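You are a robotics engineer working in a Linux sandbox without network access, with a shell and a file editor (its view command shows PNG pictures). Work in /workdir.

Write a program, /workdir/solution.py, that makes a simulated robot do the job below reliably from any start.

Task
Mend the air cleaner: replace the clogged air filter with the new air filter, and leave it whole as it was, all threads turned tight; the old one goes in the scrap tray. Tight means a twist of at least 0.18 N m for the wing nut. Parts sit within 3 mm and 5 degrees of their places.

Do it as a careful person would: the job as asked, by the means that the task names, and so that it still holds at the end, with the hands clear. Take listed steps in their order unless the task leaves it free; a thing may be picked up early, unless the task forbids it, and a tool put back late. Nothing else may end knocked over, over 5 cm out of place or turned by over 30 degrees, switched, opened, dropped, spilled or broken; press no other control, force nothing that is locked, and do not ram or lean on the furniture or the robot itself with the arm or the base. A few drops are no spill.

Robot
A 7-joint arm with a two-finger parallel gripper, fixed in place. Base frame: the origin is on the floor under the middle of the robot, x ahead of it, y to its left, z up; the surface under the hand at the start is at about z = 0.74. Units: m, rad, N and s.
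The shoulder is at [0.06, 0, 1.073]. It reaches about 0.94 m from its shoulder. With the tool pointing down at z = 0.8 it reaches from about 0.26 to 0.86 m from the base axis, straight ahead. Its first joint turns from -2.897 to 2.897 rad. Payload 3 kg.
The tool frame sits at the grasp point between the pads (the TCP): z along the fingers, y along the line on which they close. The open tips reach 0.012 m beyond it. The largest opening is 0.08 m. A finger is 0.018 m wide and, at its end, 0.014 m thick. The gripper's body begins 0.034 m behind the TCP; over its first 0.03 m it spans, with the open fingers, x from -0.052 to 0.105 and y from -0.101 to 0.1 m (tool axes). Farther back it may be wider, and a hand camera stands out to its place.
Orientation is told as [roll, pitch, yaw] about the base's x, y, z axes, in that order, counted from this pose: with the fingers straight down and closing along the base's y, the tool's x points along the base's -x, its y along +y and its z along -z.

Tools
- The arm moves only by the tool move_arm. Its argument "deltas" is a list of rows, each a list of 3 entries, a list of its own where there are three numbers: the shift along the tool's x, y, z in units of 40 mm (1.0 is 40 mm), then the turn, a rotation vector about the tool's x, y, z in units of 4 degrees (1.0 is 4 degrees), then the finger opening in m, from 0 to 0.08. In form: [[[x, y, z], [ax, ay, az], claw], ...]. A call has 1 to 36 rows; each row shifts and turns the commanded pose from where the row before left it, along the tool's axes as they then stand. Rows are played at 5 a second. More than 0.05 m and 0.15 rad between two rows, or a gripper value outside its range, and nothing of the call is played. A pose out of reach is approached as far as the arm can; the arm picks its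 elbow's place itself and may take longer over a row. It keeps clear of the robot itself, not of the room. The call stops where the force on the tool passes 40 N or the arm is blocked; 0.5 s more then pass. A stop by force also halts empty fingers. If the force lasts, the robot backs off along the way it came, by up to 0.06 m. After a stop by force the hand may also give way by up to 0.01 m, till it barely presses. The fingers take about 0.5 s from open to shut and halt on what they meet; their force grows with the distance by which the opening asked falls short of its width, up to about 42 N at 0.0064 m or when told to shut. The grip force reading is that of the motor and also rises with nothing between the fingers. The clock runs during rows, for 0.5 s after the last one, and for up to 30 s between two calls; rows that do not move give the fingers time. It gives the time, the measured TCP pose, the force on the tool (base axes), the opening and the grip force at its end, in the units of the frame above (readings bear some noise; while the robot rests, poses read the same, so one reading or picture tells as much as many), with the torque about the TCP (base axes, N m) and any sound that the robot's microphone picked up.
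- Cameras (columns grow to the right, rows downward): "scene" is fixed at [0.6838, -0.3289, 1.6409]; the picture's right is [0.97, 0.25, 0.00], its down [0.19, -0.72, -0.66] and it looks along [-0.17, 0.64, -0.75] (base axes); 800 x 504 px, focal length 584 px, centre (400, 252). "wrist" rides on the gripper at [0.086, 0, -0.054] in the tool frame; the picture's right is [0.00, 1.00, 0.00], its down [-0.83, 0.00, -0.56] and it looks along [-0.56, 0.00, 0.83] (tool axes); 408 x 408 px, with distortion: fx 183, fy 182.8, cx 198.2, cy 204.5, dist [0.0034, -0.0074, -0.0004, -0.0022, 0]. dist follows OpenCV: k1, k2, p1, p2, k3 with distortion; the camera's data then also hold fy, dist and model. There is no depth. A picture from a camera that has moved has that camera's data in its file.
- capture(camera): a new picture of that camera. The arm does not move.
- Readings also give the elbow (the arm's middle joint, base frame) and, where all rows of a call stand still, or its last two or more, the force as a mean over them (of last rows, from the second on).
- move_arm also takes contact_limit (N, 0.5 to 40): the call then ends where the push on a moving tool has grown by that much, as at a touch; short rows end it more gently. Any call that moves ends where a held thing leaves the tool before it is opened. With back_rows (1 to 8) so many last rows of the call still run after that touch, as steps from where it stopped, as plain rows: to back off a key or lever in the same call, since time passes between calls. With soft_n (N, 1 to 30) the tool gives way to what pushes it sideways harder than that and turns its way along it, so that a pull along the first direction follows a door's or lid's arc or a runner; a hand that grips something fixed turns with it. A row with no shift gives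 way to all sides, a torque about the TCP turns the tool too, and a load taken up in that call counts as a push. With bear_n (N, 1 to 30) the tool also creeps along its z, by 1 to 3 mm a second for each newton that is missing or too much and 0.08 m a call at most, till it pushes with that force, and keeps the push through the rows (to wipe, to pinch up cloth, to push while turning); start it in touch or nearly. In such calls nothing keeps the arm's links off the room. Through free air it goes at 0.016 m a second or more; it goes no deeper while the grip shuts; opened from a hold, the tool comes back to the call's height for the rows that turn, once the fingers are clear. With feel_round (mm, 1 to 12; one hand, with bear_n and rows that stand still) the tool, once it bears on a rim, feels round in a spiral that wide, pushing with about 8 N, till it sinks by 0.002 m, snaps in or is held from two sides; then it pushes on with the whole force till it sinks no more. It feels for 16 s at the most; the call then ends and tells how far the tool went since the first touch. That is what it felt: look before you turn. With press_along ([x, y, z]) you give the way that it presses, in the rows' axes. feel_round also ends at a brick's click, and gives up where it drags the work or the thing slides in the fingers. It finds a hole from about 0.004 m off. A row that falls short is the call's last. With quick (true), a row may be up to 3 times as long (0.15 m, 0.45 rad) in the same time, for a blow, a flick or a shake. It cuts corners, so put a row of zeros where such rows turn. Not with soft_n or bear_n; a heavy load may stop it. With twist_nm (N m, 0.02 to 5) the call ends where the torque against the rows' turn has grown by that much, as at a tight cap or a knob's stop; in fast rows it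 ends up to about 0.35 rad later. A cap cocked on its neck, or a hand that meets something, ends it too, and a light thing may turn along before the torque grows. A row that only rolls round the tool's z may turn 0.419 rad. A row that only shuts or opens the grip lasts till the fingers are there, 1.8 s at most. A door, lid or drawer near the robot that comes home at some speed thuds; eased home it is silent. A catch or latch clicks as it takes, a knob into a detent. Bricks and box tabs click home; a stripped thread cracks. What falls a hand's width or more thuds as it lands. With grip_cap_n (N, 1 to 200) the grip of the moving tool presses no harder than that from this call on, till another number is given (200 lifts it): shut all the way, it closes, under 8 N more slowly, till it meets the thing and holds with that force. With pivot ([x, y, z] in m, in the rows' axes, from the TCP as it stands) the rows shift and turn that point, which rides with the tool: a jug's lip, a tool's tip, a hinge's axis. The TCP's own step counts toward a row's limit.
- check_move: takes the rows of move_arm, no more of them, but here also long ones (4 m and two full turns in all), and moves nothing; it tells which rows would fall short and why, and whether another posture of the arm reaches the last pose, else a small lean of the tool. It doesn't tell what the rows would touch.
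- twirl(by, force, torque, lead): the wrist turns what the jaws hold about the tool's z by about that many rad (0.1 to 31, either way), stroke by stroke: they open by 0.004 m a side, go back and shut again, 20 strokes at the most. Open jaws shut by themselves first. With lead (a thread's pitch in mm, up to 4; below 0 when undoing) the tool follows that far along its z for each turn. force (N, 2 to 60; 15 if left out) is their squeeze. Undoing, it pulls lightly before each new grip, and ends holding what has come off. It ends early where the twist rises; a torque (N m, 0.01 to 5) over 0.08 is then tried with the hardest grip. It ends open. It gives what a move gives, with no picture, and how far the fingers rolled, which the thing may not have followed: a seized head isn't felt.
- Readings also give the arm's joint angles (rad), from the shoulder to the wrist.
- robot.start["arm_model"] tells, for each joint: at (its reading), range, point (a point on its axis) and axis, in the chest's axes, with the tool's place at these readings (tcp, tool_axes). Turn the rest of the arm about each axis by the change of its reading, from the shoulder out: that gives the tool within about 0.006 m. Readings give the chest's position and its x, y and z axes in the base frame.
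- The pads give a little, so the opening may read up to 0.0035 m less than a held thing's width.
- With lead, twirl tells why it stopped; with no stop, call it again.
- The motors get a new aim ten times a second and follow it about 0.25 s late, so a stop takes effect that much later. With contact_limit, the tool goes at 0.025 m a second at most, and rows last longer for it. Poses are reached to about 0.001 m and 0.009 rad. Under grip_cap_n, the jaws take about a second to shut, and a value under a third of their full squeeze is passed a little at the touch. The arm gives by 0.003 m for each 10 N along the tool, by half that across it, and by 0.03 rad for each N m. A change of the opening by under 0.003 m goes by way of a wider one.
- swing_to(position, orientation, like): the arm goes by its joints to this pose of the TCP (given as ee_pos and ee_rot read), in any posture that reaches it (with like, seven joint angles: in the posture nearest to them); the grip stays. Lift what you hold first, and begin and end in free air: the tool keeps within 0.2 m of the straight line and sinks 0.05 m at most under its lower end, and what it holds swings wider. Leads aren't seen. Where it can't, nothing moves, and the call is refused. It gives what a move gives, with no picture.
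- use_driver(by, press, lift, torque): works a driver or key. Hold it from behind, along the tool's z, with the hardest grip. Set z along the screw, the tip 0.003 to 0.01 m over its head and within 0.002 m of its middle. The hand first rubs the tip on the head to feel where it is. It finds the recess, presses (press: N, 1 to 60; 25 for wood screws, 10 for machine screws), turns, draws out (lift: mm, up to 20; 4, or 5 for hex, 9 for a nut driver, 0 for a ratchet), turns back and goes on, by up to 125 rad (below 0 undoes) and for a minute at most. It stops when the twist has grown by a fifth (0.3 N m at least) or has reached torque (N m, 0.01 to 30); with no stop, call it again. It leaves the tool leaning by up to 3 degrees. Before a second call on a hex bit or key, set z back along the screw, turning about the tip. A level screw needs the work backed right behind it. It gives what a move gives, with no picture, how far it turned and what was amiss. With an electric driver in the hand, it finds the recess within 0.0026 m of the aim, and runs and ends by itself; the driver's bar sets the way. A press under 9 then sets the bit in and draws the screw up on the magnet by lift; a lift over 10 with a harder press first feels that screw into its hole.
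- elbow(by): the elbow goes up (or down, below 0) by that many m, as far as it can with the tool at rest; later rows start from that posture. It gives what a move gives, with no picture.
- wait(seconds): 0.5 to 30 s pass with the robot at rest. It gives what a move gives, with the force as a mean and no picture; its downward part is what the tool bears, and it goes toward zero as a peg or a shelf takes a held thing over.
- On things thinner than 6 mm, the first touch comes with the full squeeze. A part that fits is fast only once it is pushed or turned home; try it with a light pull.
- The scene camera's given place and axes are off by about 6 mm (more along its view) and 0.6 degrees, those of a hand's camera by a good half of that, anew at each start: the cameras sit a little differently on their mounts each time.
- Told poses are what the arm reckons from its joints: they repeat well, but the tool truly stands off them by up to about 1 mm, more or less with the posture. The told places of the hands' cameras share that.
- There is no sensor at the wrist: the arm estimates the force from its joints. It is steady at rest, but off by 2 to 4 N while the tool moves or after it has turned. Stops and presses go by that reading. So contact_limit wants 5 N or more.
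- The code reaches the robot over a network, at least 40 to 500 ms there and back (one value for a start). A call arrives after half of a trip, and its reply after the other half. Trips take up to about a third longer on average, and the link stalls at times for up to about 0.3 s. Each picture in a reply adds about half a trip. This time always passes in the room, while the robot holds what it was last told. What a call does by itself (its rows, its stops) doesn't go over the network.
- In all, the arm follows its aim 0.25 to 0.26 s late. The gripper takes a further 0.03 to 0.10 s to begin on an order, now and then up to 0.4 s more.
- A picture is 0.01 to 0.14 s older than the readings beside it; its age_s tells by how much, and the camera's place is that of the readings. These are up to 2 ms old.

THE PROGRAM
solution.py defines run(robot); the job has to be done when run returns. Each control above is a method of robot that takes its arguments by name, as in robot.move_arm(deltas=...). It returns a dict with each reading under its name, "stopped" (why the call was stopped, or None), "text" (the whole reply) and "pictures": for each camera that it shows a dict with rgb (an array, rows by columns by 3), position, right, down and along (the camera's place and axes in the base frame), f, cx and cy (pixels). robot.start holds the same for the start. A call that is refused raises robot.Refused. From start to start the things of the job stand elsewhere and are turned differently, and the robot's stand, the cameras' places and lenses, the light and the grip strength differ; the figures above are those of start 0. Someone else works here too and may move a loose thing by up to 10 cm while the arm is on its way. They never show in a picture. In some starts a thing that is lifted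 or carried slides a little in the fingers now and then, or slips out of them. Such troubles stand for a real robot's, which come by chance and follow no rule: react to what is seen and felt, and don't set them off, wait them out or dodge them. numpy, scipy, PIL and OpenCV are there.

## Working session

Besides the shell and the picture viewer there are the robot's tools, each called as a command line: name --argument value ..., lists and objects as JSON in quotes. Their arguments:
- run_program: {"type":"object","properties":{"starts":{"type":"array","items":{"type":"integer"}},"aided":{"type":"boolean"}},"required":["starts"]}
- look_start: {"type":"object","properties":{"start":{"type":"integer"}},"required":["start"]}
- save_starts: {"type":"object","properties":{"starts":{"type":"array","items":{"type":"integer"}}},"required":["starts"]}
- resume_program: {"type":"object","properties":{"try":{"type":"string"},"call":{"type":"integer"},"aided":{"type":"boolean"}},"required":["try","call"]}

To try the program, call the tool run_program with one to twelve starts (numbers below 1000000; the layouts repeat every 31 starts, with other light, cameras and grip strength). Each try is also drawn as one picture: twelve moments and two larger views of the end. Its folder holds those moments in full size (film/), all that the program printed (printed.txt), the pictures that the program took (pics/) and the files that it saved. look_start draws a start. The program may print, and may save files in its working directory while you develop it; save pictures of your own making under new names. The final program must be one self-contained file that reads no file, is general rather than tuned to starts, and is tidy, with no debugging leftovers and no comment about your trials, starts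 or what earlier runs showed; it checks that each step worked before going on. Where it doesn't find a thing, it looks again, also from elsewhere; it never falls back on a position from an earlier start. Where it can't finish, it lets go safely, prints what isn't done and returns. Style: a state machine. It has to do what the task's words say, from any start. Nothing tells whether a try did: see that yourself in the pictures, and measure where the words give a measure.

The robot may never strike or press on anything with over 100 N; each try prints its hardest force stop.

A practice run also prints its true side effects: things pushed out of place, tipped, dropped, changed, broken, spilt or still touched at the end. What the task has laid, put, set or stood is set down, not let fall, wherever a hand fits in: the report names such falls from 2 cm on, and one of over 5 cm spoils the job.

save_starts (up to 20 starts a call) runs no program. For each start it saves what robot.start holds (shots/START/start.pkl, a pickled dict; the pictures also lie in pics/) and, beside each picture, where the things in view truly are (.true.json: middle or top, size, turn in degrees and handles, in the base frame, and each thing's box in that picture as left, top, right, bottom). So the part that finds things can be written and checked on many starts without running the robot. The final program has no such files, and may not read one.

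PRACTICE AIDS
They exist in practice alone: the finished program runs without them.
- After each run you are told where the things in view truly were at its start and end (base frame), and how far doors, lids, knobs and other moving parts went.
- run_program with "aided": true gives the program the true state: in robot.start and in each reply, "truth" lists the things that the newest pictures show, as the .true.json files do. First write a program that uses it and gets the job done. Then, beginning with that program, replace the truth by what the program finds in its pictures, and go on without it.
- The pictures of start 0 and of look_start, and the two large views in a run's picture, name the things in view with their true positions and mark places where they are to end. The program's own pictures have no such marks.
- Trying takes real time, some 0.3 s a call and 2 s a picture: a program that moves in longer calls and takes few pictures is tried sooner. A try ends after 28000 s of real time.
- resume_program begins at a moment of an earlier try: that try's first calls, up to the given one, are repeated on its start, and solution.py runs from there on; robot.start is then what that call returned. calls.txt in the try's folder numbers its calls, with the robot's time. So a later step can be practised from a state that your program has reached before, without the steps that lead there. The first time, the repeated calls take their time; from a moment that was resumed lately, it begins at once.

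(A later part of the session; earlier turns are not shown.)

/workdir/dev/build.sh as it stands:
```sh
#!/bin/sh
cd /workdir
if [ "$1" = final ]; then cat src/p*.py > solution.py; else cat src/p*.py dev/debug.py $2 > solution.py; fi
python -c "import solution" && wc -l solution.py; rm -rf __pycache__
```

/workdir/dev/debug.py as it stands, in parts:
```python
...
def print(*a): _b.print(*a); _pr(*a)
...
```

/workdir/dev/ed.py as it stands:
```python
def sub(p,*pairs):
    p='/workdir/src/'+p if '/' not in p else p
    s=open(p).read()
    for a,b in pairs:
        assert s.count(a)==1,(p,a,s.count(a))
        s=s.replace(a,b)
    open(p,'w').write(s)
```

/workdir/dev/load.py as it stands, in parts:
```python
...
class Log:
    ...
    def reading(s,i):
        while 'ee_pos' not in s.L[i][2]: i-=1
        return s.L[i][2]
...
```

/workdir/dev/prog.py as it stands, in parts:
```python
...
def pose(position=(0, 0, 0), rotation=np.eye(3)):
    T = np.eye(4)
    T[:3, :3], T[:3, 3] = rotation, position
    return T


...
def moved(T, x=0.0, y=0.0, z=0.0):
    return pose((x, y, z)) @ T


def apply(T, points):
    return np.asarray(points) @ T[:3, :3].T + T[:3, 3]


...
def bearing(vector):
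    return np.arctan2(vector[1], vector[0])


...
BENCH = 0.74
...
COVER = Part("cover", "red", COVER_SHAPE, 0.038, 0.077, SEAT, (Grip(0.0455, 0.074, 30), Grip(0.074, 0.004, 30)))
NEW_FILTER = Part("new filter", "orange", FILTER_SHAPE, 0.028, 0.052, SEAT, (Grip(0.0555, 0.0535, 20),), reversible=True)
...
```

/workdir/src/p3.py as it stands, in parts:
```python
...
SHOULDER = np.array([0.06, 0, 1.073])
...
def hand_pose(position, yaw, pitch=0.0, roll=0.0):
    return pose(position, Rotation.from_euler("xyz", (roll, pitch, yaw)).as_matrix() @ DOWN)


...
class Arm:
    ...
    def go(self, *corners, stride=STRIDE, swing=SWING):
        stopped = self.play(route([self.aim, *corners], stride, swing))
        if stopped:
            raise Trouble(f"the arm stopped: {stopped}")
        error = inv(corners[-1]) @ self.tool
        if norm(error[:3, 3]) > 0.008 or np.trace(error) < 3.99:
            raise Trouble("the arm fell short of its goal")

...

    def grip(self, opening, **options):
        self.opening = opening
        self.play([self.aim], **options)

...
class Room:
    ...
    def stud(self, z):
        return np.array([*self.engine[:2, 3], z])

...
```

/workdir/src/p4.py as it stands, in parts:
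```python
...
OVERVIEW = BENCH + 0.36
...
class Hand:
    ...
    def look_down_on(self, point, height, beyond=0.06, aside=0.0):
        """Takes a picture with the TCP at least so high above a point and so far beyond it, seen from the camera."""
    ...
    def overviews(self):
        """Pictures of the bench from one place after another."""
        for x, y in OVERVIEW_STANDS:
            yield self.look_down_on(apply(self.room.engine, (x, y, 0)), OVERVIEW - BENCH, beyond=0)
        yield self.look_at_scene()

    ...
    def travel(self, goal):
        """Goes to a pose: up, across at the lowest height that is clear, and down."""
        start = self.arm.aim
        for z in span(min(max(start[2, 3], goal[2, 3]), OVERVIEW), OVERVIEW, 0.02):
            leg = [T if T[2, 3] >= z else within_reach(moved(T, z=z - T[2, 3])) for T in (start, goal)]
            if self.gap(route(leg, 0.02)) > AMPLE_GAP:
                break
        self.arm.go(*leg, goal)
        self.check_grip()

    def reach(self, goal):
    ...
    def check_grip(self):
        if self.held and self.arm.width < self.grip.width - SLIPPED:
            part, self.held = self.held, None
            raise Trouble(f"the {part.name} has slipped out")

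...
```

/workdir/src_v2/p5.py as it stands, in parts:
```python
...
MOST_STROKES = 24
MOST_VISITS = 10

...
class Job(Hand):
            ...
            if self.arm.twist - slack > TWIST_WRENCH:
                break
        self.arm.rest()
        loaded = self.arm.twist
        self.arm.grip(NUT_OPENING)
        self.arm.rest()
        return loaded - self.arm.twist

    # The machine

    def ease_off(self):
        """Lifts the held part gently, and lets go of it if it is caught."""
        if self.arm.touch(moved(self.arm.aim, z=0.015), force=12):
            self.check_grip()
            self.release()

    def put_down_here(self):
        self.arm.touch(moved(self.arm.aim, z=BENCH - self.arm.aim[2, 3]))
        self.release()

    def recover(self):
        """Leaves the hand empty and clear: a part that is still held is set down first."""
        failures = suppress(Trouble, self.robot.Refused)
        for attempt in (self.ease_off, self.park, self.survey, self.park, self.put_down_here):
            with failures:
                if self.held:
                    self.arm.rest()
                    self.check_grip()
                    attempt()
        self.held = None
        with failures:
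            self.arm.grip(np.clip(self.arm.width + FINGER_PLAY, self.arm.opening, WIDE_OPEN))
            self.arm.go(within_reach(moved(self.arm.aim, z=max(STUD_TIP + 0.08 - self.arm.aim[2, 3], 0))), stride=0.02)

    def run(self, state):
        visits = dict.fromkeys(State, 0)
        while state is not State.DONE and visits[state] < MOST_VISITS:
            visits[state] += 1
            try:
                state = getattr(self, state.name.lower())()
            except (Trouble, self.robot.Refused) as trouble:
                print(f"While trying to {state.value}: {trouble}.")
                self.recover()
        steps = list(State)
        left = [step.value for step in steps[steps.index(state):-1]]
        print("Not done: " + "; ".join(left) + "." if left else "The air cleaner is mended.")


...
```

```bash
cd /workdir; cat dev/mk.py dev/b_run.py dev/b_drop.py dev/b_stress.py dev/b_elb.py
```

```text
"""mk.py TRY body.py : builds a dev solution that restores the job's knowledge from a logged try and runs body(job)."""
from load import *
import os
L=Log(sys.argv[1])
facing=[L.reading(i)['ee_rot'][2] for i in L.wrist if abs(L.reading(i)['ee_pos'][2]-.95)<.005][0]
open('/workdir/dev/x_cur.py','w').write(f'''
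def _run(robot):
    j=Job(robot); j.mount=np.array({L.mount.tolist()}); j.room.engine=np.array({L.engine.tolist()}); j.facing={facing}
    j.arm.opening=0 if robot.start['grip_force']>5 else j.arm.width
    body(j)
def setup(j,fitted):
    j.room.parts={{p:pose(j.room.stud(p.seat)) for p in fitted}}
    j.find_the_rest()
def true(j,name):
    for n,k,o in j.robot.log[::-1]:
        if n=='capture': return [t for t in o['truth'] if t['name'].startswith(name)]
def drop(j,T,turned=0):
    j.travel(T); j.held=None; j.arm.grip(min(j.arm.width+.02,.08)); j.arm.rest(); j.recover()
ARGS={sys.argv[3:]}
'''+open(sys.argv[2]).read())
os.system('/workdir/dev/build.sh dev dev/x_cur.py')
def body(j):
    setup(j,eval(ARGS[0]))
    if len(ARGS)>2: setattr(j,ARGS[2],lambda:State.DONE)
    j.run(State[ARGS[1]])
def body(j):
    """args: fitted, part, state, end, list of (x,y,z,yaw,lean) drops in the engine frame"""
    fitted,part=eval(ARGS[0]),eval(ARGS[1])
    setup(j,fitted)
    if NUT not in fitted: j.locate(NUT)
    setattr(j,ARGS[3],lambda:State.DONE)
    for x,y,z,yaw,lean in eval(ARGS[4]):
        T=j.locate(part)
        j.unscrew_nut() if part is NUT and j.room.on_stud(T) else j.take(part)
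        j.travel(j.placing(apply(j.room.engine,(x,y,z)),j.facing+yaw,lean)); j.arm.grip(min(j.arm.width+.02,.08)); j.arm.rest()
        j.held=None; j.recover()
        print('DROPPED',(x,y,z,yaw,lean),'at call',len(j.robot.log)); j.run(State[ARGS[2]])
        print('at call',len(j.robot.log))
def fetch(j,part):
    for k in range(7):
        try:
            j.locate(part)
            if j.take_squarely(part): return k
        except (Trouble,j.robot.Refused) as e:
            print('   trouble:',e,'at',len(j.robot.log)); j.recover()
    return None
def body(j):
    """args: fitted, part, list of (x,y,z,yaw,lean) drops in the engine frame"""
    fitted,part=eval(ARGS[0]),eval(ARGS[1])
    setup(j,fitted)
    if NUT not in fitted: j.locate(NUT)
    print('first',fetch(j,part))
    loop(j,part,eval(ARGS[2]))
def loop(j,part,drops):
    for x,y,z,yaw,lean in drops:
        if not j.held: break
        try: j.travel(j.placing(apply(j.room.engine,(x,y,z)),j.facing+yaw,lean))
        except Trouble as e: print(e)
        j.arm.grip(min(j.arm.width+.02,.08)); j.arm.rest()
        j.held=None; j.recover(); j.survey()
        t=true(j,{NUT:'wing',COVER:'air cleaner cover',NEW_FILTER:'new',OLD_FILTER:'clog'}[part])
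        print('DROPPED',(x,y,z,yaw,lean),'at call',len(j.robot.log),[(apply(inv(j.room.engine),q['centre']),q['yaw'],q['tilt']) for q in t])
        k=fetch(j,part); print('  fetched after',k,'at call',len(j.robot.log))
        if k is None: break
def body(j):
    a=j.arm; R=j.robot
    def p(t): print(t,a.reading['ee_pos'],a.reading['ee_rot'],a.reading['joint angles'],a.reading['t'],a.reading['stopped'] or '')
    a.go(hand_pose(j.room.stud(0.98),j.facing)); p('start')
    a.reading=R.elbow(by=0.2); p('elbow'); print(a.reading['text'].split('\n')[-1][:200])
    for s in (4,-8,8,-4):
        a.reading=R.move_arm(deltas=[[[0,0,0],[0,0,5.625*np.sign(s)],a.opening]]*abs(s)); p(f'pure {s}')
    a.aim=a.tool
    for y in (1.57,-1.57,1.57,0):
        a.go(hand_pose(j.room.stud(0.98),j.facing+y),swing=SPIN); p(f'go {y}')
    for q in ((0,.1,0),(0,-.1,0),(0,.1,0),(0,-.1,0)):
        a.go(moved(a.aim,*q)); p('shift')
    try: a.reading=R.twirl(by=-1.5); p('twirl'); print(a.reading['text'][-300:])
    except R.Refused as e: print(e)
```

```bash
cd /workdir; cp -r src src_v3; cat > dev/t25.py <<'E'
import pickle,sys,glob,numpy as np
np.set_printoptions(precision=2,suppress=True,linewidth=200)
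for d in sys.argv[1:]:
    try: L=pickle.load(open(d+'/log.pkl','rb'))
    except Exception: continue
    Q=np.array([o['joint angles'] for n,k,o in L if 'joint angles' in o]); E=np.array([o['elbow'] for n,k,o in L if 'elbow' in o])
    print(d.split('/')[-1],len(L),'min',Q.min(0),'max',Q.max(0),'elbow z',E[:,2].min())
E
python dev/t25.py runs/024_* runs/025_* runs/03*; grep -l "elbow" runs/*/printed.txt | head; 
```

```text
024_start11 277 min [-0.27 -0.64 -0.06  0.78 -0.52  0.3  -1.74] max [0.51 1.12 0.66 2.39 0.04 1.42 1.27] elbow z 1.142
024_start12 268 min [ 0.66 -0.08  0.02  0.77 -0.59  0.43 -1.44] max [1.42 1.07 0.89 2.34 0.   1.4  1.57] elbow z 1.156
024_start13 275 min [ 0.16 -0.6  -0.    0.76 -0.78  0.27 -1.77] max [1.16 1.07 1.06 2.62 0.29 1.42 1.52] elbow z 1.161
024_start14 315 min [ 0.25 -0.27  0.17  0.84 -0.9   0.29 -1.52] max [1.12 1.02 1.2  2.54 0.32 1.41 1.52] elbow z 1.181
024_start15 277 min [ 0.01 -0.54 -0.07  0.98 -0.43  0.24 -1.59] max [0.67 0.9  0.62 2.51 0.05 1.35 1.44] elbow z 1.2101
024_start16 272 min [ 0.13 -0.49  0.    1.27 -0.86  0.21 -1.59] max [1.12 0.83 1.26 2.83 0.24 1.21 1.5 ] elbow z 1.2311
024_start17 271 min [ 0.15 -0.32 -0.27  0.74 -0.28  0.34 -1.66] max [0.84 1.13 0.44 2.29 0.17 1.36 1.31] elbow z 1.136
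024_start18 283 min [-1.59 -0.95  0.41  1.25 -1.02  0.26 -1.55] max [0.93 0.78 2.52 2.66 1.16 1.34 1.56] elbow z 1.2061
024_start19 298 min [ 0.55 -0.65 -0.21  1.1  -0.66  0.2  -1.62] max [1.63 0.87 0.91 2.53 0.11 1.39 1.53] elbow z 1.2209
024_start22 304 min [ 0.26 -0.28  0.02  0.8  -0.82  0.4  -1.56] max [1.1  1.27 1.07 2.32 0.01 1.42 1.48] elbow z 1.1012
024_start24 293 min [ 0.34 -0.65  0.06  0.79 -0.81  0.46 -1.5 ] max [1.07 1.24 1.05 2.42 0.04 1.41 1.5 ] elbow z 1.1091
024_start25 280 min [-0.08 -0.09 -0.5   0.76 -0.26  0.26 -1.94] max [0.98 1.11 0.44 2.43 0.23 1.4  1.15] elbow z 1.14
025_start17 293 min [ 0.11 -0.32 -0.27  0.72 -0.34  0.34 -1.67] max [0.85 1.14 0.51 2.28 0.16 1.37 1.33] elbow z 1.1322
025_start19 274 min [ 0.63 -0.65 -0.19  1.12 -0.54  0.21 -1.6 ] max [1.61 0.85 0.84 2.53 0.1  1.39 1.52] elbow z 1.225
025_start26 275 min [-0.07 -0.62 -0.01  1.33 -0.46  0.15 -1.69] max [0.59 0.76 0.62 2.64 0.15 1.18 1.44] elbow z 1.248
025_start27 279 min [ 0.53 -0.61 -0.31  0.78 -0.5   0.28 -1.76] max [1.52 1.11 0.79 2.42 0.15 1.4  1.4 ] elbow z 1.1439
025_start28 285 min [-0.07 -0.36 -0.3   0.98 -0.57  0.23 -1.65] max [0.89 0.9  0.73 2.52 0.13 1.31 1.46] elbow z 1.21
025_start29 228 min [ 0.21 -0.36 -0.59  0.81 -0.16  0.33 -1.76] max [1.24 1.11 0.25 2.38 0.36 1.34 1.25] elbow z 1.1401
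025_start30 259 min [ 0.5  -0.26  0.03  0.78 -0.57  0.44 -1.56] max [1.33 1.13 0.89 2.34 0.07 1.4  1.45] elbow z 1.1389
030_start10 16 min [-1.53 -0.27  0.52  1.86 -1.49  0.36 -0.69] max [-1.06  0.56  0.97  2.44  0.24  1.5  -0.1 ] elbow z 1.3021
031_start10 16 min [-1.53 -0.27  0.48  1.86 -0.81  0.34 -0.69] max [-1.21  0.55  0.97  2.44  0.24  1.16  0.02] elbow z 1.3039
032_start10 31 min [-1.61 -0.27  0.47  1.86 -0.88  0.3  -0.69] max [-0.92  0.84  0.97  2.54  0.38  1.64  0.68] elbow z 1.234
033_start10 328 min [-2.86 -1.72  0.31  1.86 -1.11 -0.22 -2.93] max [-0.9   0.74  2.41  2.72  2.29  2.36  0.97] elbow z 1.0148
034_start10 308 min [-2.86 -1.72  0.44  1.22 -0.78  0.26 -3.6 ] max [-1.2   0.53  2.42  2.81  2.77  1.96  0.53] elbow z 0.9641
035_start10 493 min [-2.86 -1.73  0.33  1.21 -1.05  0.16 -3.64] max [-0.95  0.95  2.42  2.83  2.02  2.38  1.09] elbow z 1.012
runs/003_start0/printed.txt
runs/014_start10/printed.txt
```

```bash
cd /workdir; cat runs/014_start10/printed.txt | cut -c1-200 | head -30; cat > dev/t26.py <<'E'
import pickle,sys,glob,numpy as np
np.set_printoptions(precision=2,suppress=True,linewidth=200)
L=pickle.load(open('runs/'+sys.argv[1]+'/log.pkl','rb')); last=None
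for i,(n,k,o) in enumerate(L):
    if 'joint angles' in o:
        q=np.array(o['joint angles'])
        if last is None or abs(q-last)[[0,2]].max()>float(sys.argv[2]):
            print(i,np.array(o['ee_pos']),np.array(o['ee_rot']),q,np.array(o['elbow'])); last=q
E
python dev/t26.py 024_start18 0.3; python dev/t26.py 035_start10 0.5
```

```text
start [0.5773, -0.2373, 0.9803] [0.0, -0.003, 0.014] [-1.395, 0.3, 1.007, 2.094, -0.323, 0.904, -0.222] 287.9 
elbow [0.5778, -0.2364, 0.9796] [0.001, -0.002, 0.014] [-1.251, 0.251, 0.852, 2.096, -0.241, 0.892, -0.276] 289.1 
chest axes: [[1.0, 0.0, 0.0], [0.0, 1.0, 0.0], [0.0, 0.0, 1.0]]
pure 4 [0.5779, -0.2364, 0.9799] [0.003, -0.003, -1.567] [-1.059, 0.208, 0.651, 2.103, -0.166, 0.876, 1.255] 290.6 
pure -8 [0.5776, -0.2369, 0.9799] [0.002, 0.004, 1.592] [-1.475, 0.354, 1.101, 2.086, -0.401, 0.93, -1.742] 292.8 
pure 8 [0.5774, -0.2369, 0.9803] [-0.002, 0.0, -1.567] [-1.061, 0.209, 0.651, 2.098, -0.164, 0.883, 1.251] 295.1 
pure -4 [0.5781, -0.2371, 0.98] [0.0, 0.003, 0.019] [-1.241, 0.251, 0.843, 2.093, -0.243, 0.897, -0.281] 296.6 
go 1.57 [0.5774, -0.2363, 0.9806] [-0.003, 0.0, 1.583] [-1.475, 0.346, 1.098, 2.093, -0.387, 0.92, -1.745] 298.0 
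go -1.57 [0.5774, -0.2365, 0.9804] [0.0, 0.0, -1.569] [-1.04, 0.204, 0.63, 2.101, -0.155, 0.881, 1.25] 300.3 
go 1.57 [0.577, -0.2364, 0.9802] [0.0, 0.0, 1.588] [-1.466, 0.342, 1.087, 2.091, -0.382, 0.923, -1.752] 302.6 
go 0 [0.5773, -0.2374, 0.9796] [0.003, -0.003, -0.007] [-1.232, 0.243, 0.829, 2.1, -0.225, 0.885, -0.267] 304.1 
shift [0.5768, -0.1375, 0.98] [0.0, -0.004, 0.002] [-1.148, 0.117, 0.899, 2.229, -0.12, 0.84, -0.176] 305.3 
shift [0.5765, -0.2374, 0.9797] [0.005, -0.004, 0.003] [-1.23, 0.243, 0.827, 2.1, -0.222, 0.887, -0.281] 306.6 
shift [0.577, -0.1376, 0.9793] [0.0, -0.003, 0.002] [-1.141, 0.119, 0.892, 2.229, -0.122, 0.838, -0.175] 307.9 
shift [0.577, -0.2373, 0.9794] [0.005, -0.003, 0.003] [-1.239, 0.246, 0.838, 2.1, -0.229, 0.887, -0.276] 309.1 
twirl [0.5773, -0.2373, 0.979] [0.003, -0.003, 0.002] [-1.237, 0.248, 0.834, 2.098, -0.23, 0.887, -0.274] 313.4 the jaws are shut, and hold nothing
th: 0.0
grip_force: 2.7
joint angles: [-1.237, 0.248, 0.834, 2.098, -0.23, 0.887, -0.274]
elbow: [0.161, -0.1039, 1.3661]
chest position: [0.0001, -0.0, 1.0731]
chest axes: [[1.0, 0.0, 0.0], [0.0, 1.0, 0.0], [0.0, 0.0, 1.0]]
fingers rolled: 0.0
strokes: 0
stopped: the jaws are shut, and hold nothing
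0 [-0.01  0.5   1.17] [ 0. -0.  0.] [ 0.64 -0.35  0.94  2.02  0.29  1.34  1.48] [-0.03  0.02  1.39]
7 [0.19 0.52 0.95] [0.01 0.   0.2 ] [ 0.83  0.15  0.5   2.24 -0.1   0.77  1.2 ] [0.11 0.12 1.37]
11 [0.13 0.53 0.95] [0.   0.   2.99] [ 0.57  0.21  0.88  2.23 -0.23  0.79 -1.4 ] [0.12 0.12 1.37]
25 [0.19 0.53 0.91] [-0.   -0.   -3.11] [ 0.13  0.64  1.24  2.19 -0.81  0.89 -1.3 ] [0.26 0.11 1.31]
27 [0.19 0.53 0.91] [0.   0.   0.02] [ 0.63  0.29  0.7   2.23 -0.29  0.7   1.52] [0.15 0.13 1.36]
29 [0.19 0.53 0.91] [ 0.    0.01 -3.11] [ 0.15  0.62  1.23  2.19 -0.8   0.89 -1.3 ] [0.25 0.11 1.31]
31 [0.19 0.53 0.91] [0.   0.   0.01] [ 0.62  0.3   0.72  2.23 -0.3   0.7   1.53] [0.15 0.13 1.36]
33 [0.19 0.53 0.91] [ 0.    0.   -3.11] [ 0.14  0.63  1.23  2.19 -0.8   0.89 -1.3 ] [0.26 0.11 1.31]
35 [0.19 0.53 0.91] [0.   0.   0.01] [ 0.64  0.29  0.69  2.23 -0.28  0.7   1.52] [0.15 0.13 1.36]
37 [0.19 0.53 0.91] [-0.   -0.   -3.11] [ 0.14  0.63  1.24  2.19 -0.8   0.89 -1.3 ] [0.26 0.1  1.31]
39 [0.19 0.53 0.91] [0.   0.01 0.02] [ 0.63  0.29  0.7   2.23 -0.28  0.7   1.52] [0.15 0.13 1.36]
41 [0.19 0.53 0.91] [-0.    0.01 -3.11] [ 0.14  0.62  1.23  2.19 -0.8   0.89 -1.3 ] [0.25 0.11 1.31]
43 [0.19 0.53 0.91] [-0.    0.    0.01] [ 0.64  0.29  0.7   2.23 -0.28  0.71  1.52] [0.15 0.13 1.36]
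45 [0.19 0.53 0.91] [-0.    0.   -3.11] [ 0.14  0.62  1.23  2.19 -0.79  0.89 -1.31] [0.25 0.11 1.31]
49 [0.19 0.53 0.91] [ 0.01 -0.    0.02] [ 0.63  0.28  0.7   2.24 -0.28  0.7   1.52] [0.15 0.13 1.36]
52 [0.19 0.53 0.91] [-0.    0.   -3.12] [ 0.14  0.61  1.22  2.19 -0.77  0.88 -1.32] [0.25 0.11 1.32]
56 [0.19 0.53 0.91] [0.   0.   0.02] [ 0.62  0.29  0.71  2.23 -0.29  0.7   1.51] [0.15 0.13 1.36]
58 [0.19 0.53 0.91] [ 0.    0.   -3.12] [ 0.15  0.61  1.23  2.19 -0.77  0.89 -1.31] [0.25 0.11 1.32]
62 [0.19 0.53 0.91] [0.   0.   0.02] [ 0.64  0.28  0.7   2.23 -0.27  0.71  1.51] [0.15 0.13 1.36]
65 [0.19 0.53 0.91] [-0.   -0.   -3.11] [ 0.15  0.6   1.22  2.19 -0.75  0.87 -1.32] [0.25 0.11 1.32]
69 [0.19 0.53 0.91] [0.   0.   0.01] [ 0.63  0.28  0.71  2.23 -0.28  0.71  1.52] [0.15 0.13 1.36]
71 [0.19 0.53 0.91] [-0.    0.   -3.11] [ 0.14  0.6   1.23  2.19 -0.76  0.88 -1.32] [0.25 0.11 1.32]
75 [0.19 0.53 0.91] [-0.    0.    0.01] [ 0.64  0.28  0.69  2.23 -0.27  0.71  1.51] [0.15 0.13 1.36]
77 [0.19 0.53 0.91] [-0.   -0.   -3.11] [ 0.15  0.59  1.22  2.2  -0.75  0.87 -1.33] [0.24 0.11 1.32]
81 [0.19 0.53 0.91] [0.   0.   0.02] [ 0.66  0.28  0.68  2.23 -0.26  0.7   1.5 ] [0.15 0.13 1.36]
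83 [0.19 0.53 0.91] [ 0.    0.   -3.11] [ 0.15  0.6   1.22  2.19 -0.76  0.88 -1.33] [0.25 0.11 1.32]
87 [0.19 0.53 0.91] [0.   0.   0.02] [ 0.64  0.28  0.7   2.23 -0.27  0.71  1.51] [0.15 0.13 1.36]
91 [0.19 0.53 0.91] [ 0.    0.   -3.11] [ 0.15  0.59  1.22  2.19 -0.74  0.87 -1.33] [0.24 0.11 1.32]
95 [0.15 0.42 0.87] [-0.   0.   1.6] [-0.44 -0.16  1.86  2.63  0.32  0.48 -0.46] [0.03 0.1  1.38]
97 [0.15 0.39 0.78] [0.   0.   1.59] [ 0.53  0.39  0.63  2.63 -0.89  0.29  0.41] [0.19 0.13 1.34]
101 [0.15 0.45 0.88] [0.  0.  1.6] [ 0.17  0.22  1.16  2.53 -0.38  0.55  0.05] [0.15 0.09 1.37]
111 [0.29 0.44 0.93] [-0.01 -0.    1.59] [-0.14  0.19  1.22  2.4  -0.28  0.69 -0.29] [0.16 0.07 1.38]
114 [0.29 0.41 0.84] [-0.   -0.02  1.59] [ 0.09  0.36  0.88  2.48 -0.61  0.48 -0.1 ] [0.21 0.08 1.35]
120 [0.28 0.47 0.91] [ 0.  -0.   1.6] [-0.93 -0.35  2.05  2.31  0.49  0.72 -0.83] [0.03 0.16 1.36]
130 [0.44 0.63 0.98] [ 0.  -0.   1.6] [-1.59 -0.87  2.32  1.25  0.63  1.28 -0.86] [0.13 0.28 1.23]
136 [0.19 0.46 1.1 ] [-0.   0.   1.6] [-0.82  0.41  2.22  2.25 -0.36  1.18 -0.01] [ 0.16 -0.01  1.38]
138 [0.45 0.61 0.9 ] [0.  0.  1.6] [-1.53 -0.95  2.29  1.39  0.74  1.14 -0.95] [0.11 0.29 1.21]
140 [0.04 0.57 0.9 ] [-0.   0.   1.6] [-0.57 -0.54  2.15  2.12  0.64  0.81 -0.42] [-0.07  0.17  1.32]
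156 [0.29 0.47 0.91] [-0.    0.    1.59] [-0.9  -0.38  2.02  2.3   0.52  0.73 -0.84] [0.02 0.17 1.35]
163 [0.19 0.53 1.  ] [ 0.   -0.    1.59] [-0.52 -0.29  1.81  2.17  0.36  0.93 -0.52] [0.01 0.12 1.37]
166 [0.19 0.53 0.89] [-0.   -0.02  1.59] [-0.78 -0.49  2.12  2.23  0.64  0.73 -0.7 ] [-0.02  0.18  1.33]
171 [0.15 0.45 0.88] [0.  0.  1.6] [-0.47 -0.28  1.91  2.52  0.49  0.58 -0.58] [-0.01  0.12  1.37]
173 [0.15 0.39 0.78] [0.   0.   1.58] [-0.83 -0.43  2.38  2.62  0.98  0.36 -0.94] [-0.02  0.17  1.34]
178 [0.19 0.53 0.93] [ 0.   -0.01 -3.12] [ 0.23  0.4   1.13  2.2  -0.5   0.83 -1.48] [0.2  0.11 1.35]
183 [0.19 0.53 0.91] [-0.   -0.01  0.02] [ 0.8   0.25  0.53  2.23 -0.21  0.7   1.47] [0.13 0.14 1.36]
185 [0.19 0.53 0.91] [ 0.   0.  -3.1] [ 0.31  0.43  1.04  2.21 -0.54  0.78 -1.47] [0.2  0.12 1.34]
189 [0.19 0.53 0.91] [ 0.   -0.    0.02] [ 0.82  0.25  0.52  2.24 -0.2   0.69  1.45] [0.13 0.14 1.36]
191 [0.19 0.53 0.91] [ 0.   -0.01 -3.1 ] [ 0.3   0.44  1.04  2.21 -0.54  0.78 -1.48] [0.2  0.12 1.34]
198 [0.19 0.59 0.96] [ 0.  -0.   1.6] [ 0.64  0.39  0.77  1.98 -0.34  0.9  -0.01] [0.17 0.15 1.34]
200 [0.19 0.53 0.94] [ 0.    0.   -3.13] [ 0.24  0.36  1.12  2.21 -0.44  0.82 -1.51] [0.18 0.11 1.36]
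203 [0.19 0.53 0.91] [-0.   -0.01  0.02] [ 0.82  0.25  0.51  2.24 -0.2   0.7   1.45] [0.13 0.14 1.36]
205 [0.19 0.53 0.91] [-0.    0.   -3.11] [ 0.36  0.4   0.99  2.22 -0.49  0.76 -1.5 ] [0.19 0.12 1.35]
207 [0.19 0.53 0.91] [0.   0.   0.03] [ 0.85  0.25  0.48  2.24 -0.17  0.69  1.43] [0.13 0.14 1.36]
209 [0.19 0.53 0.91] [-0.    0.   -3.12] [ 0.35  0.4   0.99  2.22 -0.49  0.75 -1.49] [0.19 0.12 1.35]
211 [0.19 0.53 0.91] [-0.    0.    0.02] [ 0.85  0.25  0.48  2.24 -0.18  0.69  1.44] [0.13 0.14 1.36]
213 [0.19 0.53 0.91] [ 0.   0.  -3.1] [ 0.39  0.38  0.95  2.22 -0.47  0.75 -1.52] [0.18 0.12 1.35]
215 [0.19 0.53 0.91] [-0.   -0.    0.02] [ 0.88  0.25  0.46  2.24 -0.17  0.69  1.44] [0.13 0.14 1.36]
217 [0.19 0.53 0.91] [ 0.   0.  -3.1] [ 0.38  0.39  0.96  2.22 -0.47  0.75 -1.51] [0.19 0.12 1.35]
219 [0.19 0.53 0.91] [0.   0.   0.02] [ 0.87  0.25  0.46  2.24 -0.17  0.68  1.44] [0.13 0.14 1.36]
221 [0.19 0.53 0.91] [-0.    0.01 -3.11] [ 0.38  0.39  0.96  2.22 -0.48  0.74 -1.5 ] [0.19 0.12 1.35]
223 [0.19 0.53 0.91] [0.   0.   0.02] [ 0.87  0.25  0.46  2.24 -0.17  0.69  1.43] [0.13 0.14 1.36]
225 [0.19 0.53 0.91] [-0.   -0.   -3.11] [ 0.4   0.38  0.94  2.22 -0.45  0.74 -1.53] [0.18 0.12 1.35]
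227 [0.19 0.53 0.91] [-0.    0.    0.02] [ 0.89  0.25  0.44  2.24 -0.17  0.69  1.43] [0.13 0.14 1.36]
229 [0.19 0.53 0.91] [ 0.    0.   -3.11] [ 0.43  0.37  0.91  2.22 -0.44  0.74 -1.54] [0.18 0.13 1.35]
231 [0.19 0.53 0.91] [ 0.   -0.    0.03] [ 0.91  0.25  0.43  2.24 -0.16  0.68  1.43] [0.12 0.14 1.36]
233 [0.19 0.53 0.91] [ 0.    0.   -3.11] [ 0.44  0.36  0.9   2.22 -0.42  0.73 -1.55] [0.18 0.13 1.35]
237 [0.19 0.53 0.91] [ 0.   -0.    0.02] [ 0.92  0.24  0.41  2.24 -0.16  0.68  1.43] [0.12 0.14 1.36]
239 [0.19 0.53 0.91] [ 0.    0.   -3.11] [ 0.45  0.36  0.88  2.22 -0.42  0.73 -1.55] [0.18 0.13 1.35]
241 [0.19 0.53 0.91] [-0.    0.    0.03] [ 0.93  0.25  0.41  2.24 -0.15  0.68  1.41] [0.12 0.14 1.36]
243 [0.19 0.53 0.91] [-0.01  0.   -3.11] [ 0.46  0.36  0.87  2.23 -0.41  0.72 -1.55] [0.17 0.13 1.35]
275 [0.19 0.59 0.95] [0.   0.   1.59] [ 0.77  0.36  0.63  1.99 -0.27  0.88 -0.05] [0.15 0.16 1.34]
0 [ 0.64 -0.24  0.98] [-0.  0.  0.] [-1.21  0.49  0.92  1.86 -0.46  1.02 -0.1 ] [ 0.19 -0.16  1.33]
27 [ 0.51 -0.24  1.1 ] [ 0.   -0.    0.01] [-1.77 -0.41  1.16  2.14  0.41  1.2  -0.81] [0.15 0.08 1.38]
31 [ 0.54 -0.34  0.9 ] [0.   0.   0.01] [-2.74 -0.71  2.05  2.02  0.81  0.93 -1.14] [0.3  0.02 1.29]
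46 [ 0.57 -0.1   0.87] [ 0.   -0.    0.01] [-1.94 -1.43  1.6   2.23  1.48  1.46 -1.03] [0.25 0.26 1.12]
196 [ 0.44 -0.08  0.75] [ 0.   -0.23  2.87] [-2.48 -0.55  2.42  2.51  0.79  0.59 -3.64] [0.27 0.09 1.31]
202 [ 0.44 -0.28  0.79] [ 0.    0.85 -1.56] [-2.86 -1.72  1.66  1.89  1.68  2.38 -0.08] [0.38 0.01 1.02]
206 [ 0.5  -0.28  0.86] [0.01 0.   0.01] [-2.33 -1.42  1.63  2.22  1.48  1.44 -1.4 ] [0.33 0.17 1.12]
232 [ 0.44 -0.04  1.1 ] [ 0.   -0.    0.01] [-1.63 -1.46  0.96  2.42  1.03  1.87 -1.04] [0.14 0.3  1.16]
234 [ 0.45 -0.12  0.8 ] [ 0.   -0.    0.01] [-1.83 -1.4   1.78  2.56  1.66  1.31 -1.24] [0.22 0.28 1.11]
240 [ 0.44 -0.39  1.1 ] [-0.    0.01  0.01] [-2.62 -1.16  1.26  1.95  1.07  1.69 -1.53] [0.34 0.07 1.22]
242 [ 0.45 -0.13  0.8 ] [0.   0.   0.01] [-1.87 -1.4   1.77  2.54  1.64  1.31 -1.27] [0.23 0.28 1.11]
248 [ 0.37 -0.47  0.8 ] [-0.    0.    0.31] [-2.86 -1.72  1.64  2.05  1.74  1.57 -2.08] [0.38 0.01 1.02]
251 [ 0.51 -0.24  1.1 ] [0.   0.   0.01] [-2.29 -1.35  1.14  2.05  1.16  1.83 -1.31] [0.31 0.18 1.18]
259 [ 0.45 -0.13  0.8 ] [-0.    0.    0.01] [-1.84 -1.42  1.78  2.54  1.66  1.33 -1.25] [0.22 0.28 1.1 ]
265 [ 0.44 -0.04  1.1 ] [-0.   -0.    0.01] [-1.61 -1.43  0.97  2.42  1.01  1.84 -1.02] [0.14 0.3  1.16]
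267 [ 0.45 -0.12  0.8 ] [0.   0.   0.01] [-1.84 -1.42  1.77  2.54  1.65  1.34 -1.25] [0.22 0.28 1.1 ]
273 [ 0.44 -0.39  1.1 ] [-0.   -0.    0.01] [-2.6  -1.13  1.26  1.96  1.05  1.66 -1.51] [0.34 0.07 1.23]
275 [ 0.36 -0.62  0.8 ] [0.   0.   0.01] [-1.53  0.87  0.49  1.59 -0.52  0.81 -0.84] [ 0.11 -0.29  1.22]
283 [ 0.39 -0.13  0.8 ] [ 0.   -0.   -0.99] [-0.95  0.18  0.44  2.83 -0.5   0.16  0.97] [ 0.17 -0.09  1.37]
287 [ 0.68 -0.04  1.1 ] [0.   0.   0.01] [-2.21 -0.4   2.    1.73  0.38  1.26 -0.32] [0.21 0.08 1.35]
289 [ 0.68 -0.34  1.1 ] [ 0.01 -0.    0.01] [-2.86 -0.96  1.75  1.24  0.95  1.62 -0.93] [ 0.34 -0.    1.24]
292 [ 0.42 -0.14  0.8 ] [0.   0.   0.01] [-1.93 -1.09  1.84  2.61  1.53  1.02 -1.33] [0.24 0.24 1.2 ]
299 [ 0.36 -0.14  0.98] [0.   0.   1.01] [-1.57 -1.18  1.13  2.76  1.02  1.36 -2.23] [0.13 0.28 1.22]
300 [ 0.51 -0.24  1.1 ] [0.   0.   0.01] [-2.17 -1.09  1.22  2.08  0.99  1.62 -1.22] [0.28 0.18 1.24]
308 [ 0.45 -0.12  0.8 ] [0.   0.   0.01] [-1.87 -1.29  1.8   2.54  1.6   1.21 -1.25] [0.23 0.27 1.14]
314 [ 0.44 -0.04  1.1 ] [-0.    0.    0.01] [-1.61 -1.44  0.97  2.42  1.01  1.84 -1.02] [0.14 0.3  1.16]
316 [ 0.45 -0.13  0.8 ] [0.   0.   0.01] [-1.84 -1.43  1.77  2.55  1.66  1.34 -1.25] [0.22 0.28 1.1 ]
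322 [ 0.44 -0.39  1.1 ] [ 0.   -0.01  0.01] [-2.6  -1.13  1.26  1.96  1.05  1.66 -1.52] [0.34 0.07 1.23]
324 [ 0.36 -0.62  0.8 ] [-0.   -0.    0.01] [-1.64  0.93  0.63  1.58 -0.67  0.85 -0.76] [ 0.09 -0.29  1.21]
336 [ 0.68 -0.04  1.1 ] [0.   0.   0.01] [-2.21 -0.42  1.98  1.72  0.4   1.27 -0.33] [0.22 0.08 1.35]
338 [ 0.68 -0.34  1.1 ] [0.   0.   0.01] [-2.86 -1.01  1.7   1.23  1.    1.65 -0.95] [ 0.35 -0.    1.23]
341 [ 0.42 -0.14  0.8 ] [-0.   -0.    0.01] [-1.9  -1.2   1.82  2.6   1.58  1.12 -1.33] [0.23 0.26 1.17]
348 [ 0.36 -0.14  0.98] [0. 0. 1.] [-1.62 -1.27  1.15  2.75  1.08  1.44 -2.26] [0.15 0.29 1.2 ]
349 [ 0.51 -0.24  1.1 ] [0.01 0.   0.01] [-2.21 -1.18  1.2   2.06  1.04  1.69 -1.25] [0.29 0.18 1.22]
357 [ 0.45 -0.13  0.8 ] [0.   0.   0.01] [-1.85 -1.39  1.79  2.54  1.65  1.3  -1.26] [0.23 0.28 1.11]
363 [ 0.44 -0.04  1.1 ] [-0.   -0.    0.01] [-1.62 -1.45  0.97  2.42  1.02  1.85 -1.03] [0.14 0.3  1.16]
365 [ 0.44 -0.39  1.1 ] [-0.   -0.    0.01] [-2.56 -1.    1.31  1.97  0.95  1.57 -1.47] [0.32 0.07 1.26]
367 [ 0.44 -0.13  0.8 ] [-0.    0.01  0.01] [-1.84 -1.44  1.78  2.55  1.66  1.35 -1.26] [0.22 0.28 1.1 ]
373 [ 0.68 -0.04  1.1 ] [0.   0.   0.01] [-2.16 -1.35  1.23  1.64  1.31  1.88 -0.75] [0.29 0.21 1.17]
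375 [ 0.68 -0.34  1.1 ] [0.   0.   0.01] [-2.86 -1.21  1.45  1.22  1.26  1.8  -1.  ] [0.36 0.   1.2 ]
378 [ 0.42 -0.14  0.8 ] [-0.    0.    0.01] [-1.84 -1.43  1.78  2.61  1.68  1.34 -1.32] [0.22 0.28 1.1 ]
385 [ 0.36 -0.14  0.98] [-0.    0.    1.01] [-1.69 -1.44  1.18  2.74  1.16  1.59 -2.34] [0.17 0.3  1.14]
386 [ 0.51 -0.24  1.1 ] [0.   0.   0.01] [-2.28 -1.32  1.15  2.05  1.14  1.81 -1.3 ] [0.31 0.18 1.18]
394 [ 0.45 -0.12  0.8 ] [0.   0.   0.01] [-1.84 -1.41  1.78  2.54  1.66  1.33 -1.25] [0.22 0.28 1.11]
400 [ 0.44 -0.04  1.1 ] [-0.    0.01  0.01] [-1.6  -1.43  0.97  2.42  1.    1.83 -1.02] [0.14 0.3  1.16]
402 [ 0.45 -0.13  0.8 ] [ 0.   -0.    0.01] [-1.85 -1.41  1.77  2.55  1.65  1.32 -1.26] [0.22 0.28 1.11]
408 [ 0.44 -0.39  1.1 ] [ 0.   -0.    0.01] [-2.62 -1.17  1.25  1.95  1.08  1.7  -1.53] [0.34 0.07 1.22]
415 [ 0.42 -0.14  0.8 ] [0.   0.01 0.01] [-1.85 -1.4   1.78  2.6   1.66  1.32 -1.32] [0.22 0.28 1.11]
422 [ 0.36 -0.14  0.98] [ 0.   -0.    1.01] [-1.68 -1.41  1.18  2.75  1.15  1.57 -2.32] [0.17 0.3  1.15]
423 [ 0.51 -0.24  1.1 ] [-0.   -0.    0.01] [-2.26 -1.29  1.16  2.06  1.12  1.77 -1.29] [0.3  0.18 1.19]
431 [ 0.45 -0.14  0.8 ] [-0.    0.01  0.01] [-1.88 -1.4   1.78  2.54  1.63  1.31 -1.28] [0.23 0.28 1.11]
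437 [ 0.44 -0.04  1.1 ] [-0.   -0.    0.01] [-1.61 -1.44  0.97  2.42  1.01  1.84 -1.02] [0.14 0.3  1.16]
439 [ 0.45 -0.13  0.8 ] [-0.    0.    0.01] [-1.85 -1.43  1.78  2.54  1.66  1.33 -1.25] [0.23 0.28 1.1 ]
445 [ 0.44 -0.39  1.1 ] [-0.    0.01  0.01] [-2.6  -1.14  1.26  1.95  1.05  1.67 -1.51] [0.34 0.07 1.23]
452 [ 0.42 -0.14  0.8 ] [0.   0.01 0.01] [-1.85 -1.41  1.78  2.6   1.67  1.33 -1.31] [0.22 0.28 1.11]
459 [ 0.36 -0.14  0.98] [0.   0.   1.01] [-1.68 -1.42  1.18  2.74  1.15  1.58 -2.33] [0.17 0.3  1.15]
460 [ 0.51 -0.24  1.1 ] [ 0.   -0.    0.01] [-2.27 -1.3   1.16  2.06  1.14  1.79 -1.29] [0.31 0.18 1.19]
468 [ 0.44 -0.13  0.8 ] [-0.    0.    0.01] [-1.84 -1.39  1.78  2.56  1.64  1.3  -1.26] [0.22 0.28 1.11]
474 [ 0.44 -0.04  1.1 ] [-0.   -0.    0.01] [-1.62 -1.46  0.97  2.42  1.03  1.86 -1.03] [0.14 0.3  1.16]
476 [ 0.45 -0.12  0.8 ] [0.   0.   0.01] [-1.83 -1.4   1.78  2.55  1.65  1.31 -1.24] [0.22 0.28 1.11]
482 [ 0.44 -0.39  1.1 ] [-0.   -0.    0.01] [-2.62 -1.16  1.26  1.95  1.07  1.68 -1.53] [0.34 0.07 1.22]
484 [ 0.45 -0.13  0.8 ] [-0.    0.01  0.01] [-1.85 -1.4   1.78  2.55  1.64  1.31 -1.26] [0.22 0.28 1.11]
490 [ 0.37 -0.47  0.8 ] [0.   0.   0.32] [-2.86 -1.72  1.64  2.05  1.74  1.58 -2.09] [0.38 0.01 1.02]
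```

```bash
cd /workdir/dev; cat > e38.py <<'E'
from ed import sub
sub('p3.py',('''    def grip(self, opening, **options):''','''    def unwind(self):
        """In free air, swings the upper arm back to its plain posture if it has wound itself towards its limits."""
        joints, ahead = self.reading["joint angles"], bearing(self.aim[:3, 3] - SHOULDER)
        if abs(joints[0] - ahead) > 1.2:
            with suppress(self.robot.Refused):
                self.reading = self.robot.swing_to(position=self.reading["ee_pos"], orientation=self.reading["ee_rot"],
                                                   like=[ahead, 0, 0, joints[3], 0, joints[5], ahead - self.yaw])
                self.aim = self.tool

    def grip(self, opening, **options):'''))
sub('p4.py',('''        self.arm.go(*leg, goal)
        self.check_grip()
''','''        self.arm.go(*leg, goal)
        self.check_grip()
'''),
('''            yield self.look_down_on(apply(self.room.engine, (x, y, 0)), OVERVIEW - BENCH, beyond=0)
''','''            view = self.look_down_on(apply(self.room.engine, (x, y, 0)), OVERVIEW - BENCH, beyond=0)
            if y < 0 and not self.held:
                self.arm.unwind()
            yield view
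'''))
sub('p5.py',('MOST_VISITS = 10','MOST_VISITS = 14'))
E
python e38.py; cat > b_x.py <<'E'
def body(j):
    a=j.arm
    def p(t): print(t,a.reading['ee_pos'],a.reading['ee_rot'],a.reading['joint angles'],a.reading['t'],a.reading['stopped'] or '')
    j.room.parts={p:pose(j.room.stud(p.seat)) for p in (NEW_FILTER,COVER)}
    p('start')
    for k in range(2):
        for q in ((0.44,-0.1,0.95),(0.36,-0.14,.98),(.51,-.24,1.1),(.54,-.34,.95),(.57,-.1,.95),(.45,-.12,.95),(.44,-.39,1.1)):
            try: a.go(hand_pose(q,0))
            except Trouble as e: print(e)
        p('wound')
        next(j.overviews()); p('over'); print(a.reading['text'][-200:])
        a.go(moved(a.aim,z=-.05)); p('down')
E
OMP_NUM_THREADS=1 python mk.py 012_start10 b_x.py
```

```text
1493 solution.py
```

resume_program --try "012_start10" --call 174 --aided true

```text
start 10: the program ran to its end; ended at 320 s after 20 calls; force stops 0; side effects: none; picture: runs/036_start10/film.png
truly, at the start (base frame, m): new air filter middle [0.581, -0.171, 0.766], turned 140.0 degrees; air cleaner cover middle [0.578, -0.237, 0.853], turned -90.0 degrees; wing nut middle [0.578, -0.237, 0.902], turned -90.0 degrees; scrap top [0.603, -0.497, 0.744], turned -90.0 degrees
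truly, at the end (base frame, m): air cleaner cover middle [0.577, -0.237, 0.854], turned -90.0 degrees; wing nut middle [0.437, -0.278, 0.75], turned 0.0 degrees; clogged air filter middle [0.608, -0.496, 0.77], turned -90.0 degrees; scrap top [0.603, -0.497, 0.744], turned -90.0 degrees; scrap tray middle [0.603, -0.497, 0.756], turned -90.0 degrees
start [0.6377, -0.2358, 0.9829] [-0.003, 0.0, 0.003] [-1.208, 0.487, 0.922, 1.864, -0.457, 1.018, -0.098] 286.8 
wound [0.4401, -0.3899, 1.0994] [0.004, 0.0, -0.003] [-1.443, -0.035, 0.637, 2.028, 0.026, 1.145, -0.815] 300.3 
over [0.5077, -0.237, 1.0996] [0.0, 0.0, 0.01] [-1.33, -0.209, 0.796, 2.157, 0.166, 1.136, -0.627] 302.4 

elbow: [0.115, 0.0229, 1.3941]
joints allow a turn about the tool's z of: [3.316, -2.967]
chest position: [0.0001, -0.0, 1.0731]
chest axes: [[1.0, 0.0001, 0.0], [-0.0001, 1.0, 0.0], [0.0, 0.0, 1.0]]
down [0.5075, -0.2361, 1.05] [0.0, 0.0, 0.012] [-1.316, -0.145, 0.81, 2.241, 0.126, 1.004, -0.592] 303.8 
wound [0.4417, -0.3908, 1.1003] [0.003, 0.0, 0.005] [-1.312, -0.028, 0.51, 2.019, 0.017, 1.148, -0.815] 317.0 
over [0.508, -0.2366, 1.0994] [-0.002, 0.002, 0.011] [-1.211, -0.187, 0.689, 2.157, 0.129, 1.133, -0.597] 319.1 
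7]
elbow: [0.11, 0.015, 1.3949]
joints allow a turn about the tool's z of: [3.316, -2.967]
chest position: [0.0001, -0.0, 1.0731]
chest axes: [[1.0, 0.0001, 0.0], [-0.0001, 1.0, 0.0], [0.0, 0.0, 1.0]]
down [0.5079, -0.2366, 1.0497] [-0.002, 0.0, 0.012] [-1.199, -0.127, 0.696, 2.241, 0.096, 1.002, -0.571] 320.4
```

```bash
cd /workdir/dev; cat > b_x.py <<'E'
def body(j):
    a=j.arm
    def p(t): print(t,a.reading['ee_pos'],a.reading['ee_rot'],a.reading['joint angles'],a.reading['t'],a.reading['stopped'] or '')
    j.room.parts={p:pose(j.room.stud(p.seat)) for p in (NEW_FILTER,COVER)}
    p('start'); next(j.overviews())
    for like in ([-2.29,-1.35,1.14,2.05,1.16,1.83,-1.31],[-2.7,0.3,2.2,2.1,-.3,1.2,-.6],[-2.5,-0.4,2.0,2.1,.3,1.2,-.6]):
        a.reading=j.robot.swing_to(position=a.reading['ee_pos'],orientation=a.reading['ee_rot'],like=like); a.aim=a.tool
        p('wound')
        next(j.overviews()); p('over'); print(a.reading['text'][-100:])
        a.go(moved(a.aim,z=-.05)); p('down'); next(j.overviews())
E
OMP_NUM_THREADS=1 python mk.py 012_start10 b_x.py
```

```text
1491 solution.py
```

resume_program --try "012_start10" --call 174 --aided true

```text
start 10: the program ran to its end; ended at 326 s after 23 calls; force stops 0; side effects: none; picture: runs/037_start10/film.png
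truly, at the start (base frame, m): new air filter middle [0.581, -0.171, 0.766], turned 140.0 degrees; air cleaner cover middle [0.578, -0.237, 0.853], turned -90.0 degrees; wing nut middle [0.578, -0.237, 0.902], turned -90.0 degrees; scrap top [0.603, -0.497, 0.744], turned -90.0 degrees
truly, at the end (base frame, m): air cleaner cover middle [0.577, -0.237, 0.854], turned -90.0 degrees; wing nut middle [0.437, -0.278, 0.75], turned 0.0 degrees; clogged air filter middle [0.608, -0.496, 0.77], turned -90.0 degrees; scrap top [0.603, -0.497, 0.744], turned -90.0 degrees; scrap tray middle [0.603, -0.497, 0.756], turned -90.0 degrees
start [0.6377, -0.2358, 0.9829] [-0.003, 0.0, 0.003] [-1.208, 0.487, 0.922, 1.864, -0.457, 1.018, -0.098] 286.8 
wound [0.5078, -0.2379, 1.1] [-0.002, -0.005, 0.012] [-2.26, -1.29, 1.162, 2.058, 1.127, 1.777, -1.295] 292.1 
over [0.5071, -0.237, 1.1003] [-0.002, 0.0, 0.013] [-0.489, -0.147, 0.002, 2.161, -0.002, 1.124, -0.499] 297.4 
est position: [0.0001, -0.0, 1.0731]
chest axes: [[1.0, 0.0, 0.0], [0.0, 1.0, 0.0], [0.0, 0.0, 1.0]]
down [0.5077, -0.2369, 1.0498] [-0.007, 0.005, 0.012] [-0.483, -0.098, 0.0, 2.239, -0.01, 1.002, -0.492] 298.5 
wound [0.5066, -0.237, 1.1006] [-0.007, -0.002, 0.012] [-2.426, 0.358, 2.042, 2.152, -0.351, 1.176, -0.23] 304.5 
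over [0.5084, -0.2356, 1.101] [0.0, -0.002, 0.01] [-0.552, -0.145, 0.065, 2.157, 0.01, 1.127, -0.503] 310.3 
est position: [0.0001, -0.0, 1.0731]
chest axes: [[1.0, 0.0, 0.0], [0.0, 1.0, 0.0], [0.0, 0.0, 1.0]]
down [0.5081, -0.2362, 1.0504] [0.0, 0.0, 0.01] [-0.546, -0.099, 0.059, 2.241, 0.007, 0.998, -0.501] 311.3 
wound [0.5072, -0.2373, 1.1006] [-0.002, 0.003, 0.011] [-2.417, 0.351, 2.032, 2.145, -0.342, 1.182, -0.236] 317.3 
over [0.5072, -0.2371, 1.0996] [-0.002, 0.0, 0.01] [-0.524, -0.145, 0.035, 2.161, 0.003, 1.124, -0.501] 323.0 
est position: [0.0001, -0.0, 1.0731]
chest axes: [[1.0, 0.0, 0.0], [0.0, 1.0, 0.0], [0.0, 0.0, 1.0]]
down [0.5077, -0.2372, 1.0489] [0.003, -0.004, 0.01] [-0.518, -0.099, 0.03, 2.244, 0.009, 0.993, -0.504] 324.1
```

```bash
cd /workdir/dev; cat > e39.py <<'E'
from ed import sub
sub('p5.py',('''        failures = suppress(Trouble, self.robot.Refused)
''','''        failures = suppress(*self.failures)
'''),
('''            except (Trouble, self.robot.Refused) as trouble:''','''            except self.failures as trouble:'''),
('''    # The machine

''','''    # The machine

    @property
    def failures(self):
        """What ends a step: one of its checks, a refused call, or a picture to which nothing can be fitted."""
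        return Trouble, self.robot.Refused, ValueError

'''))
E
python e39.py; ./build.sh final
```

```text
1403 solution.py
```

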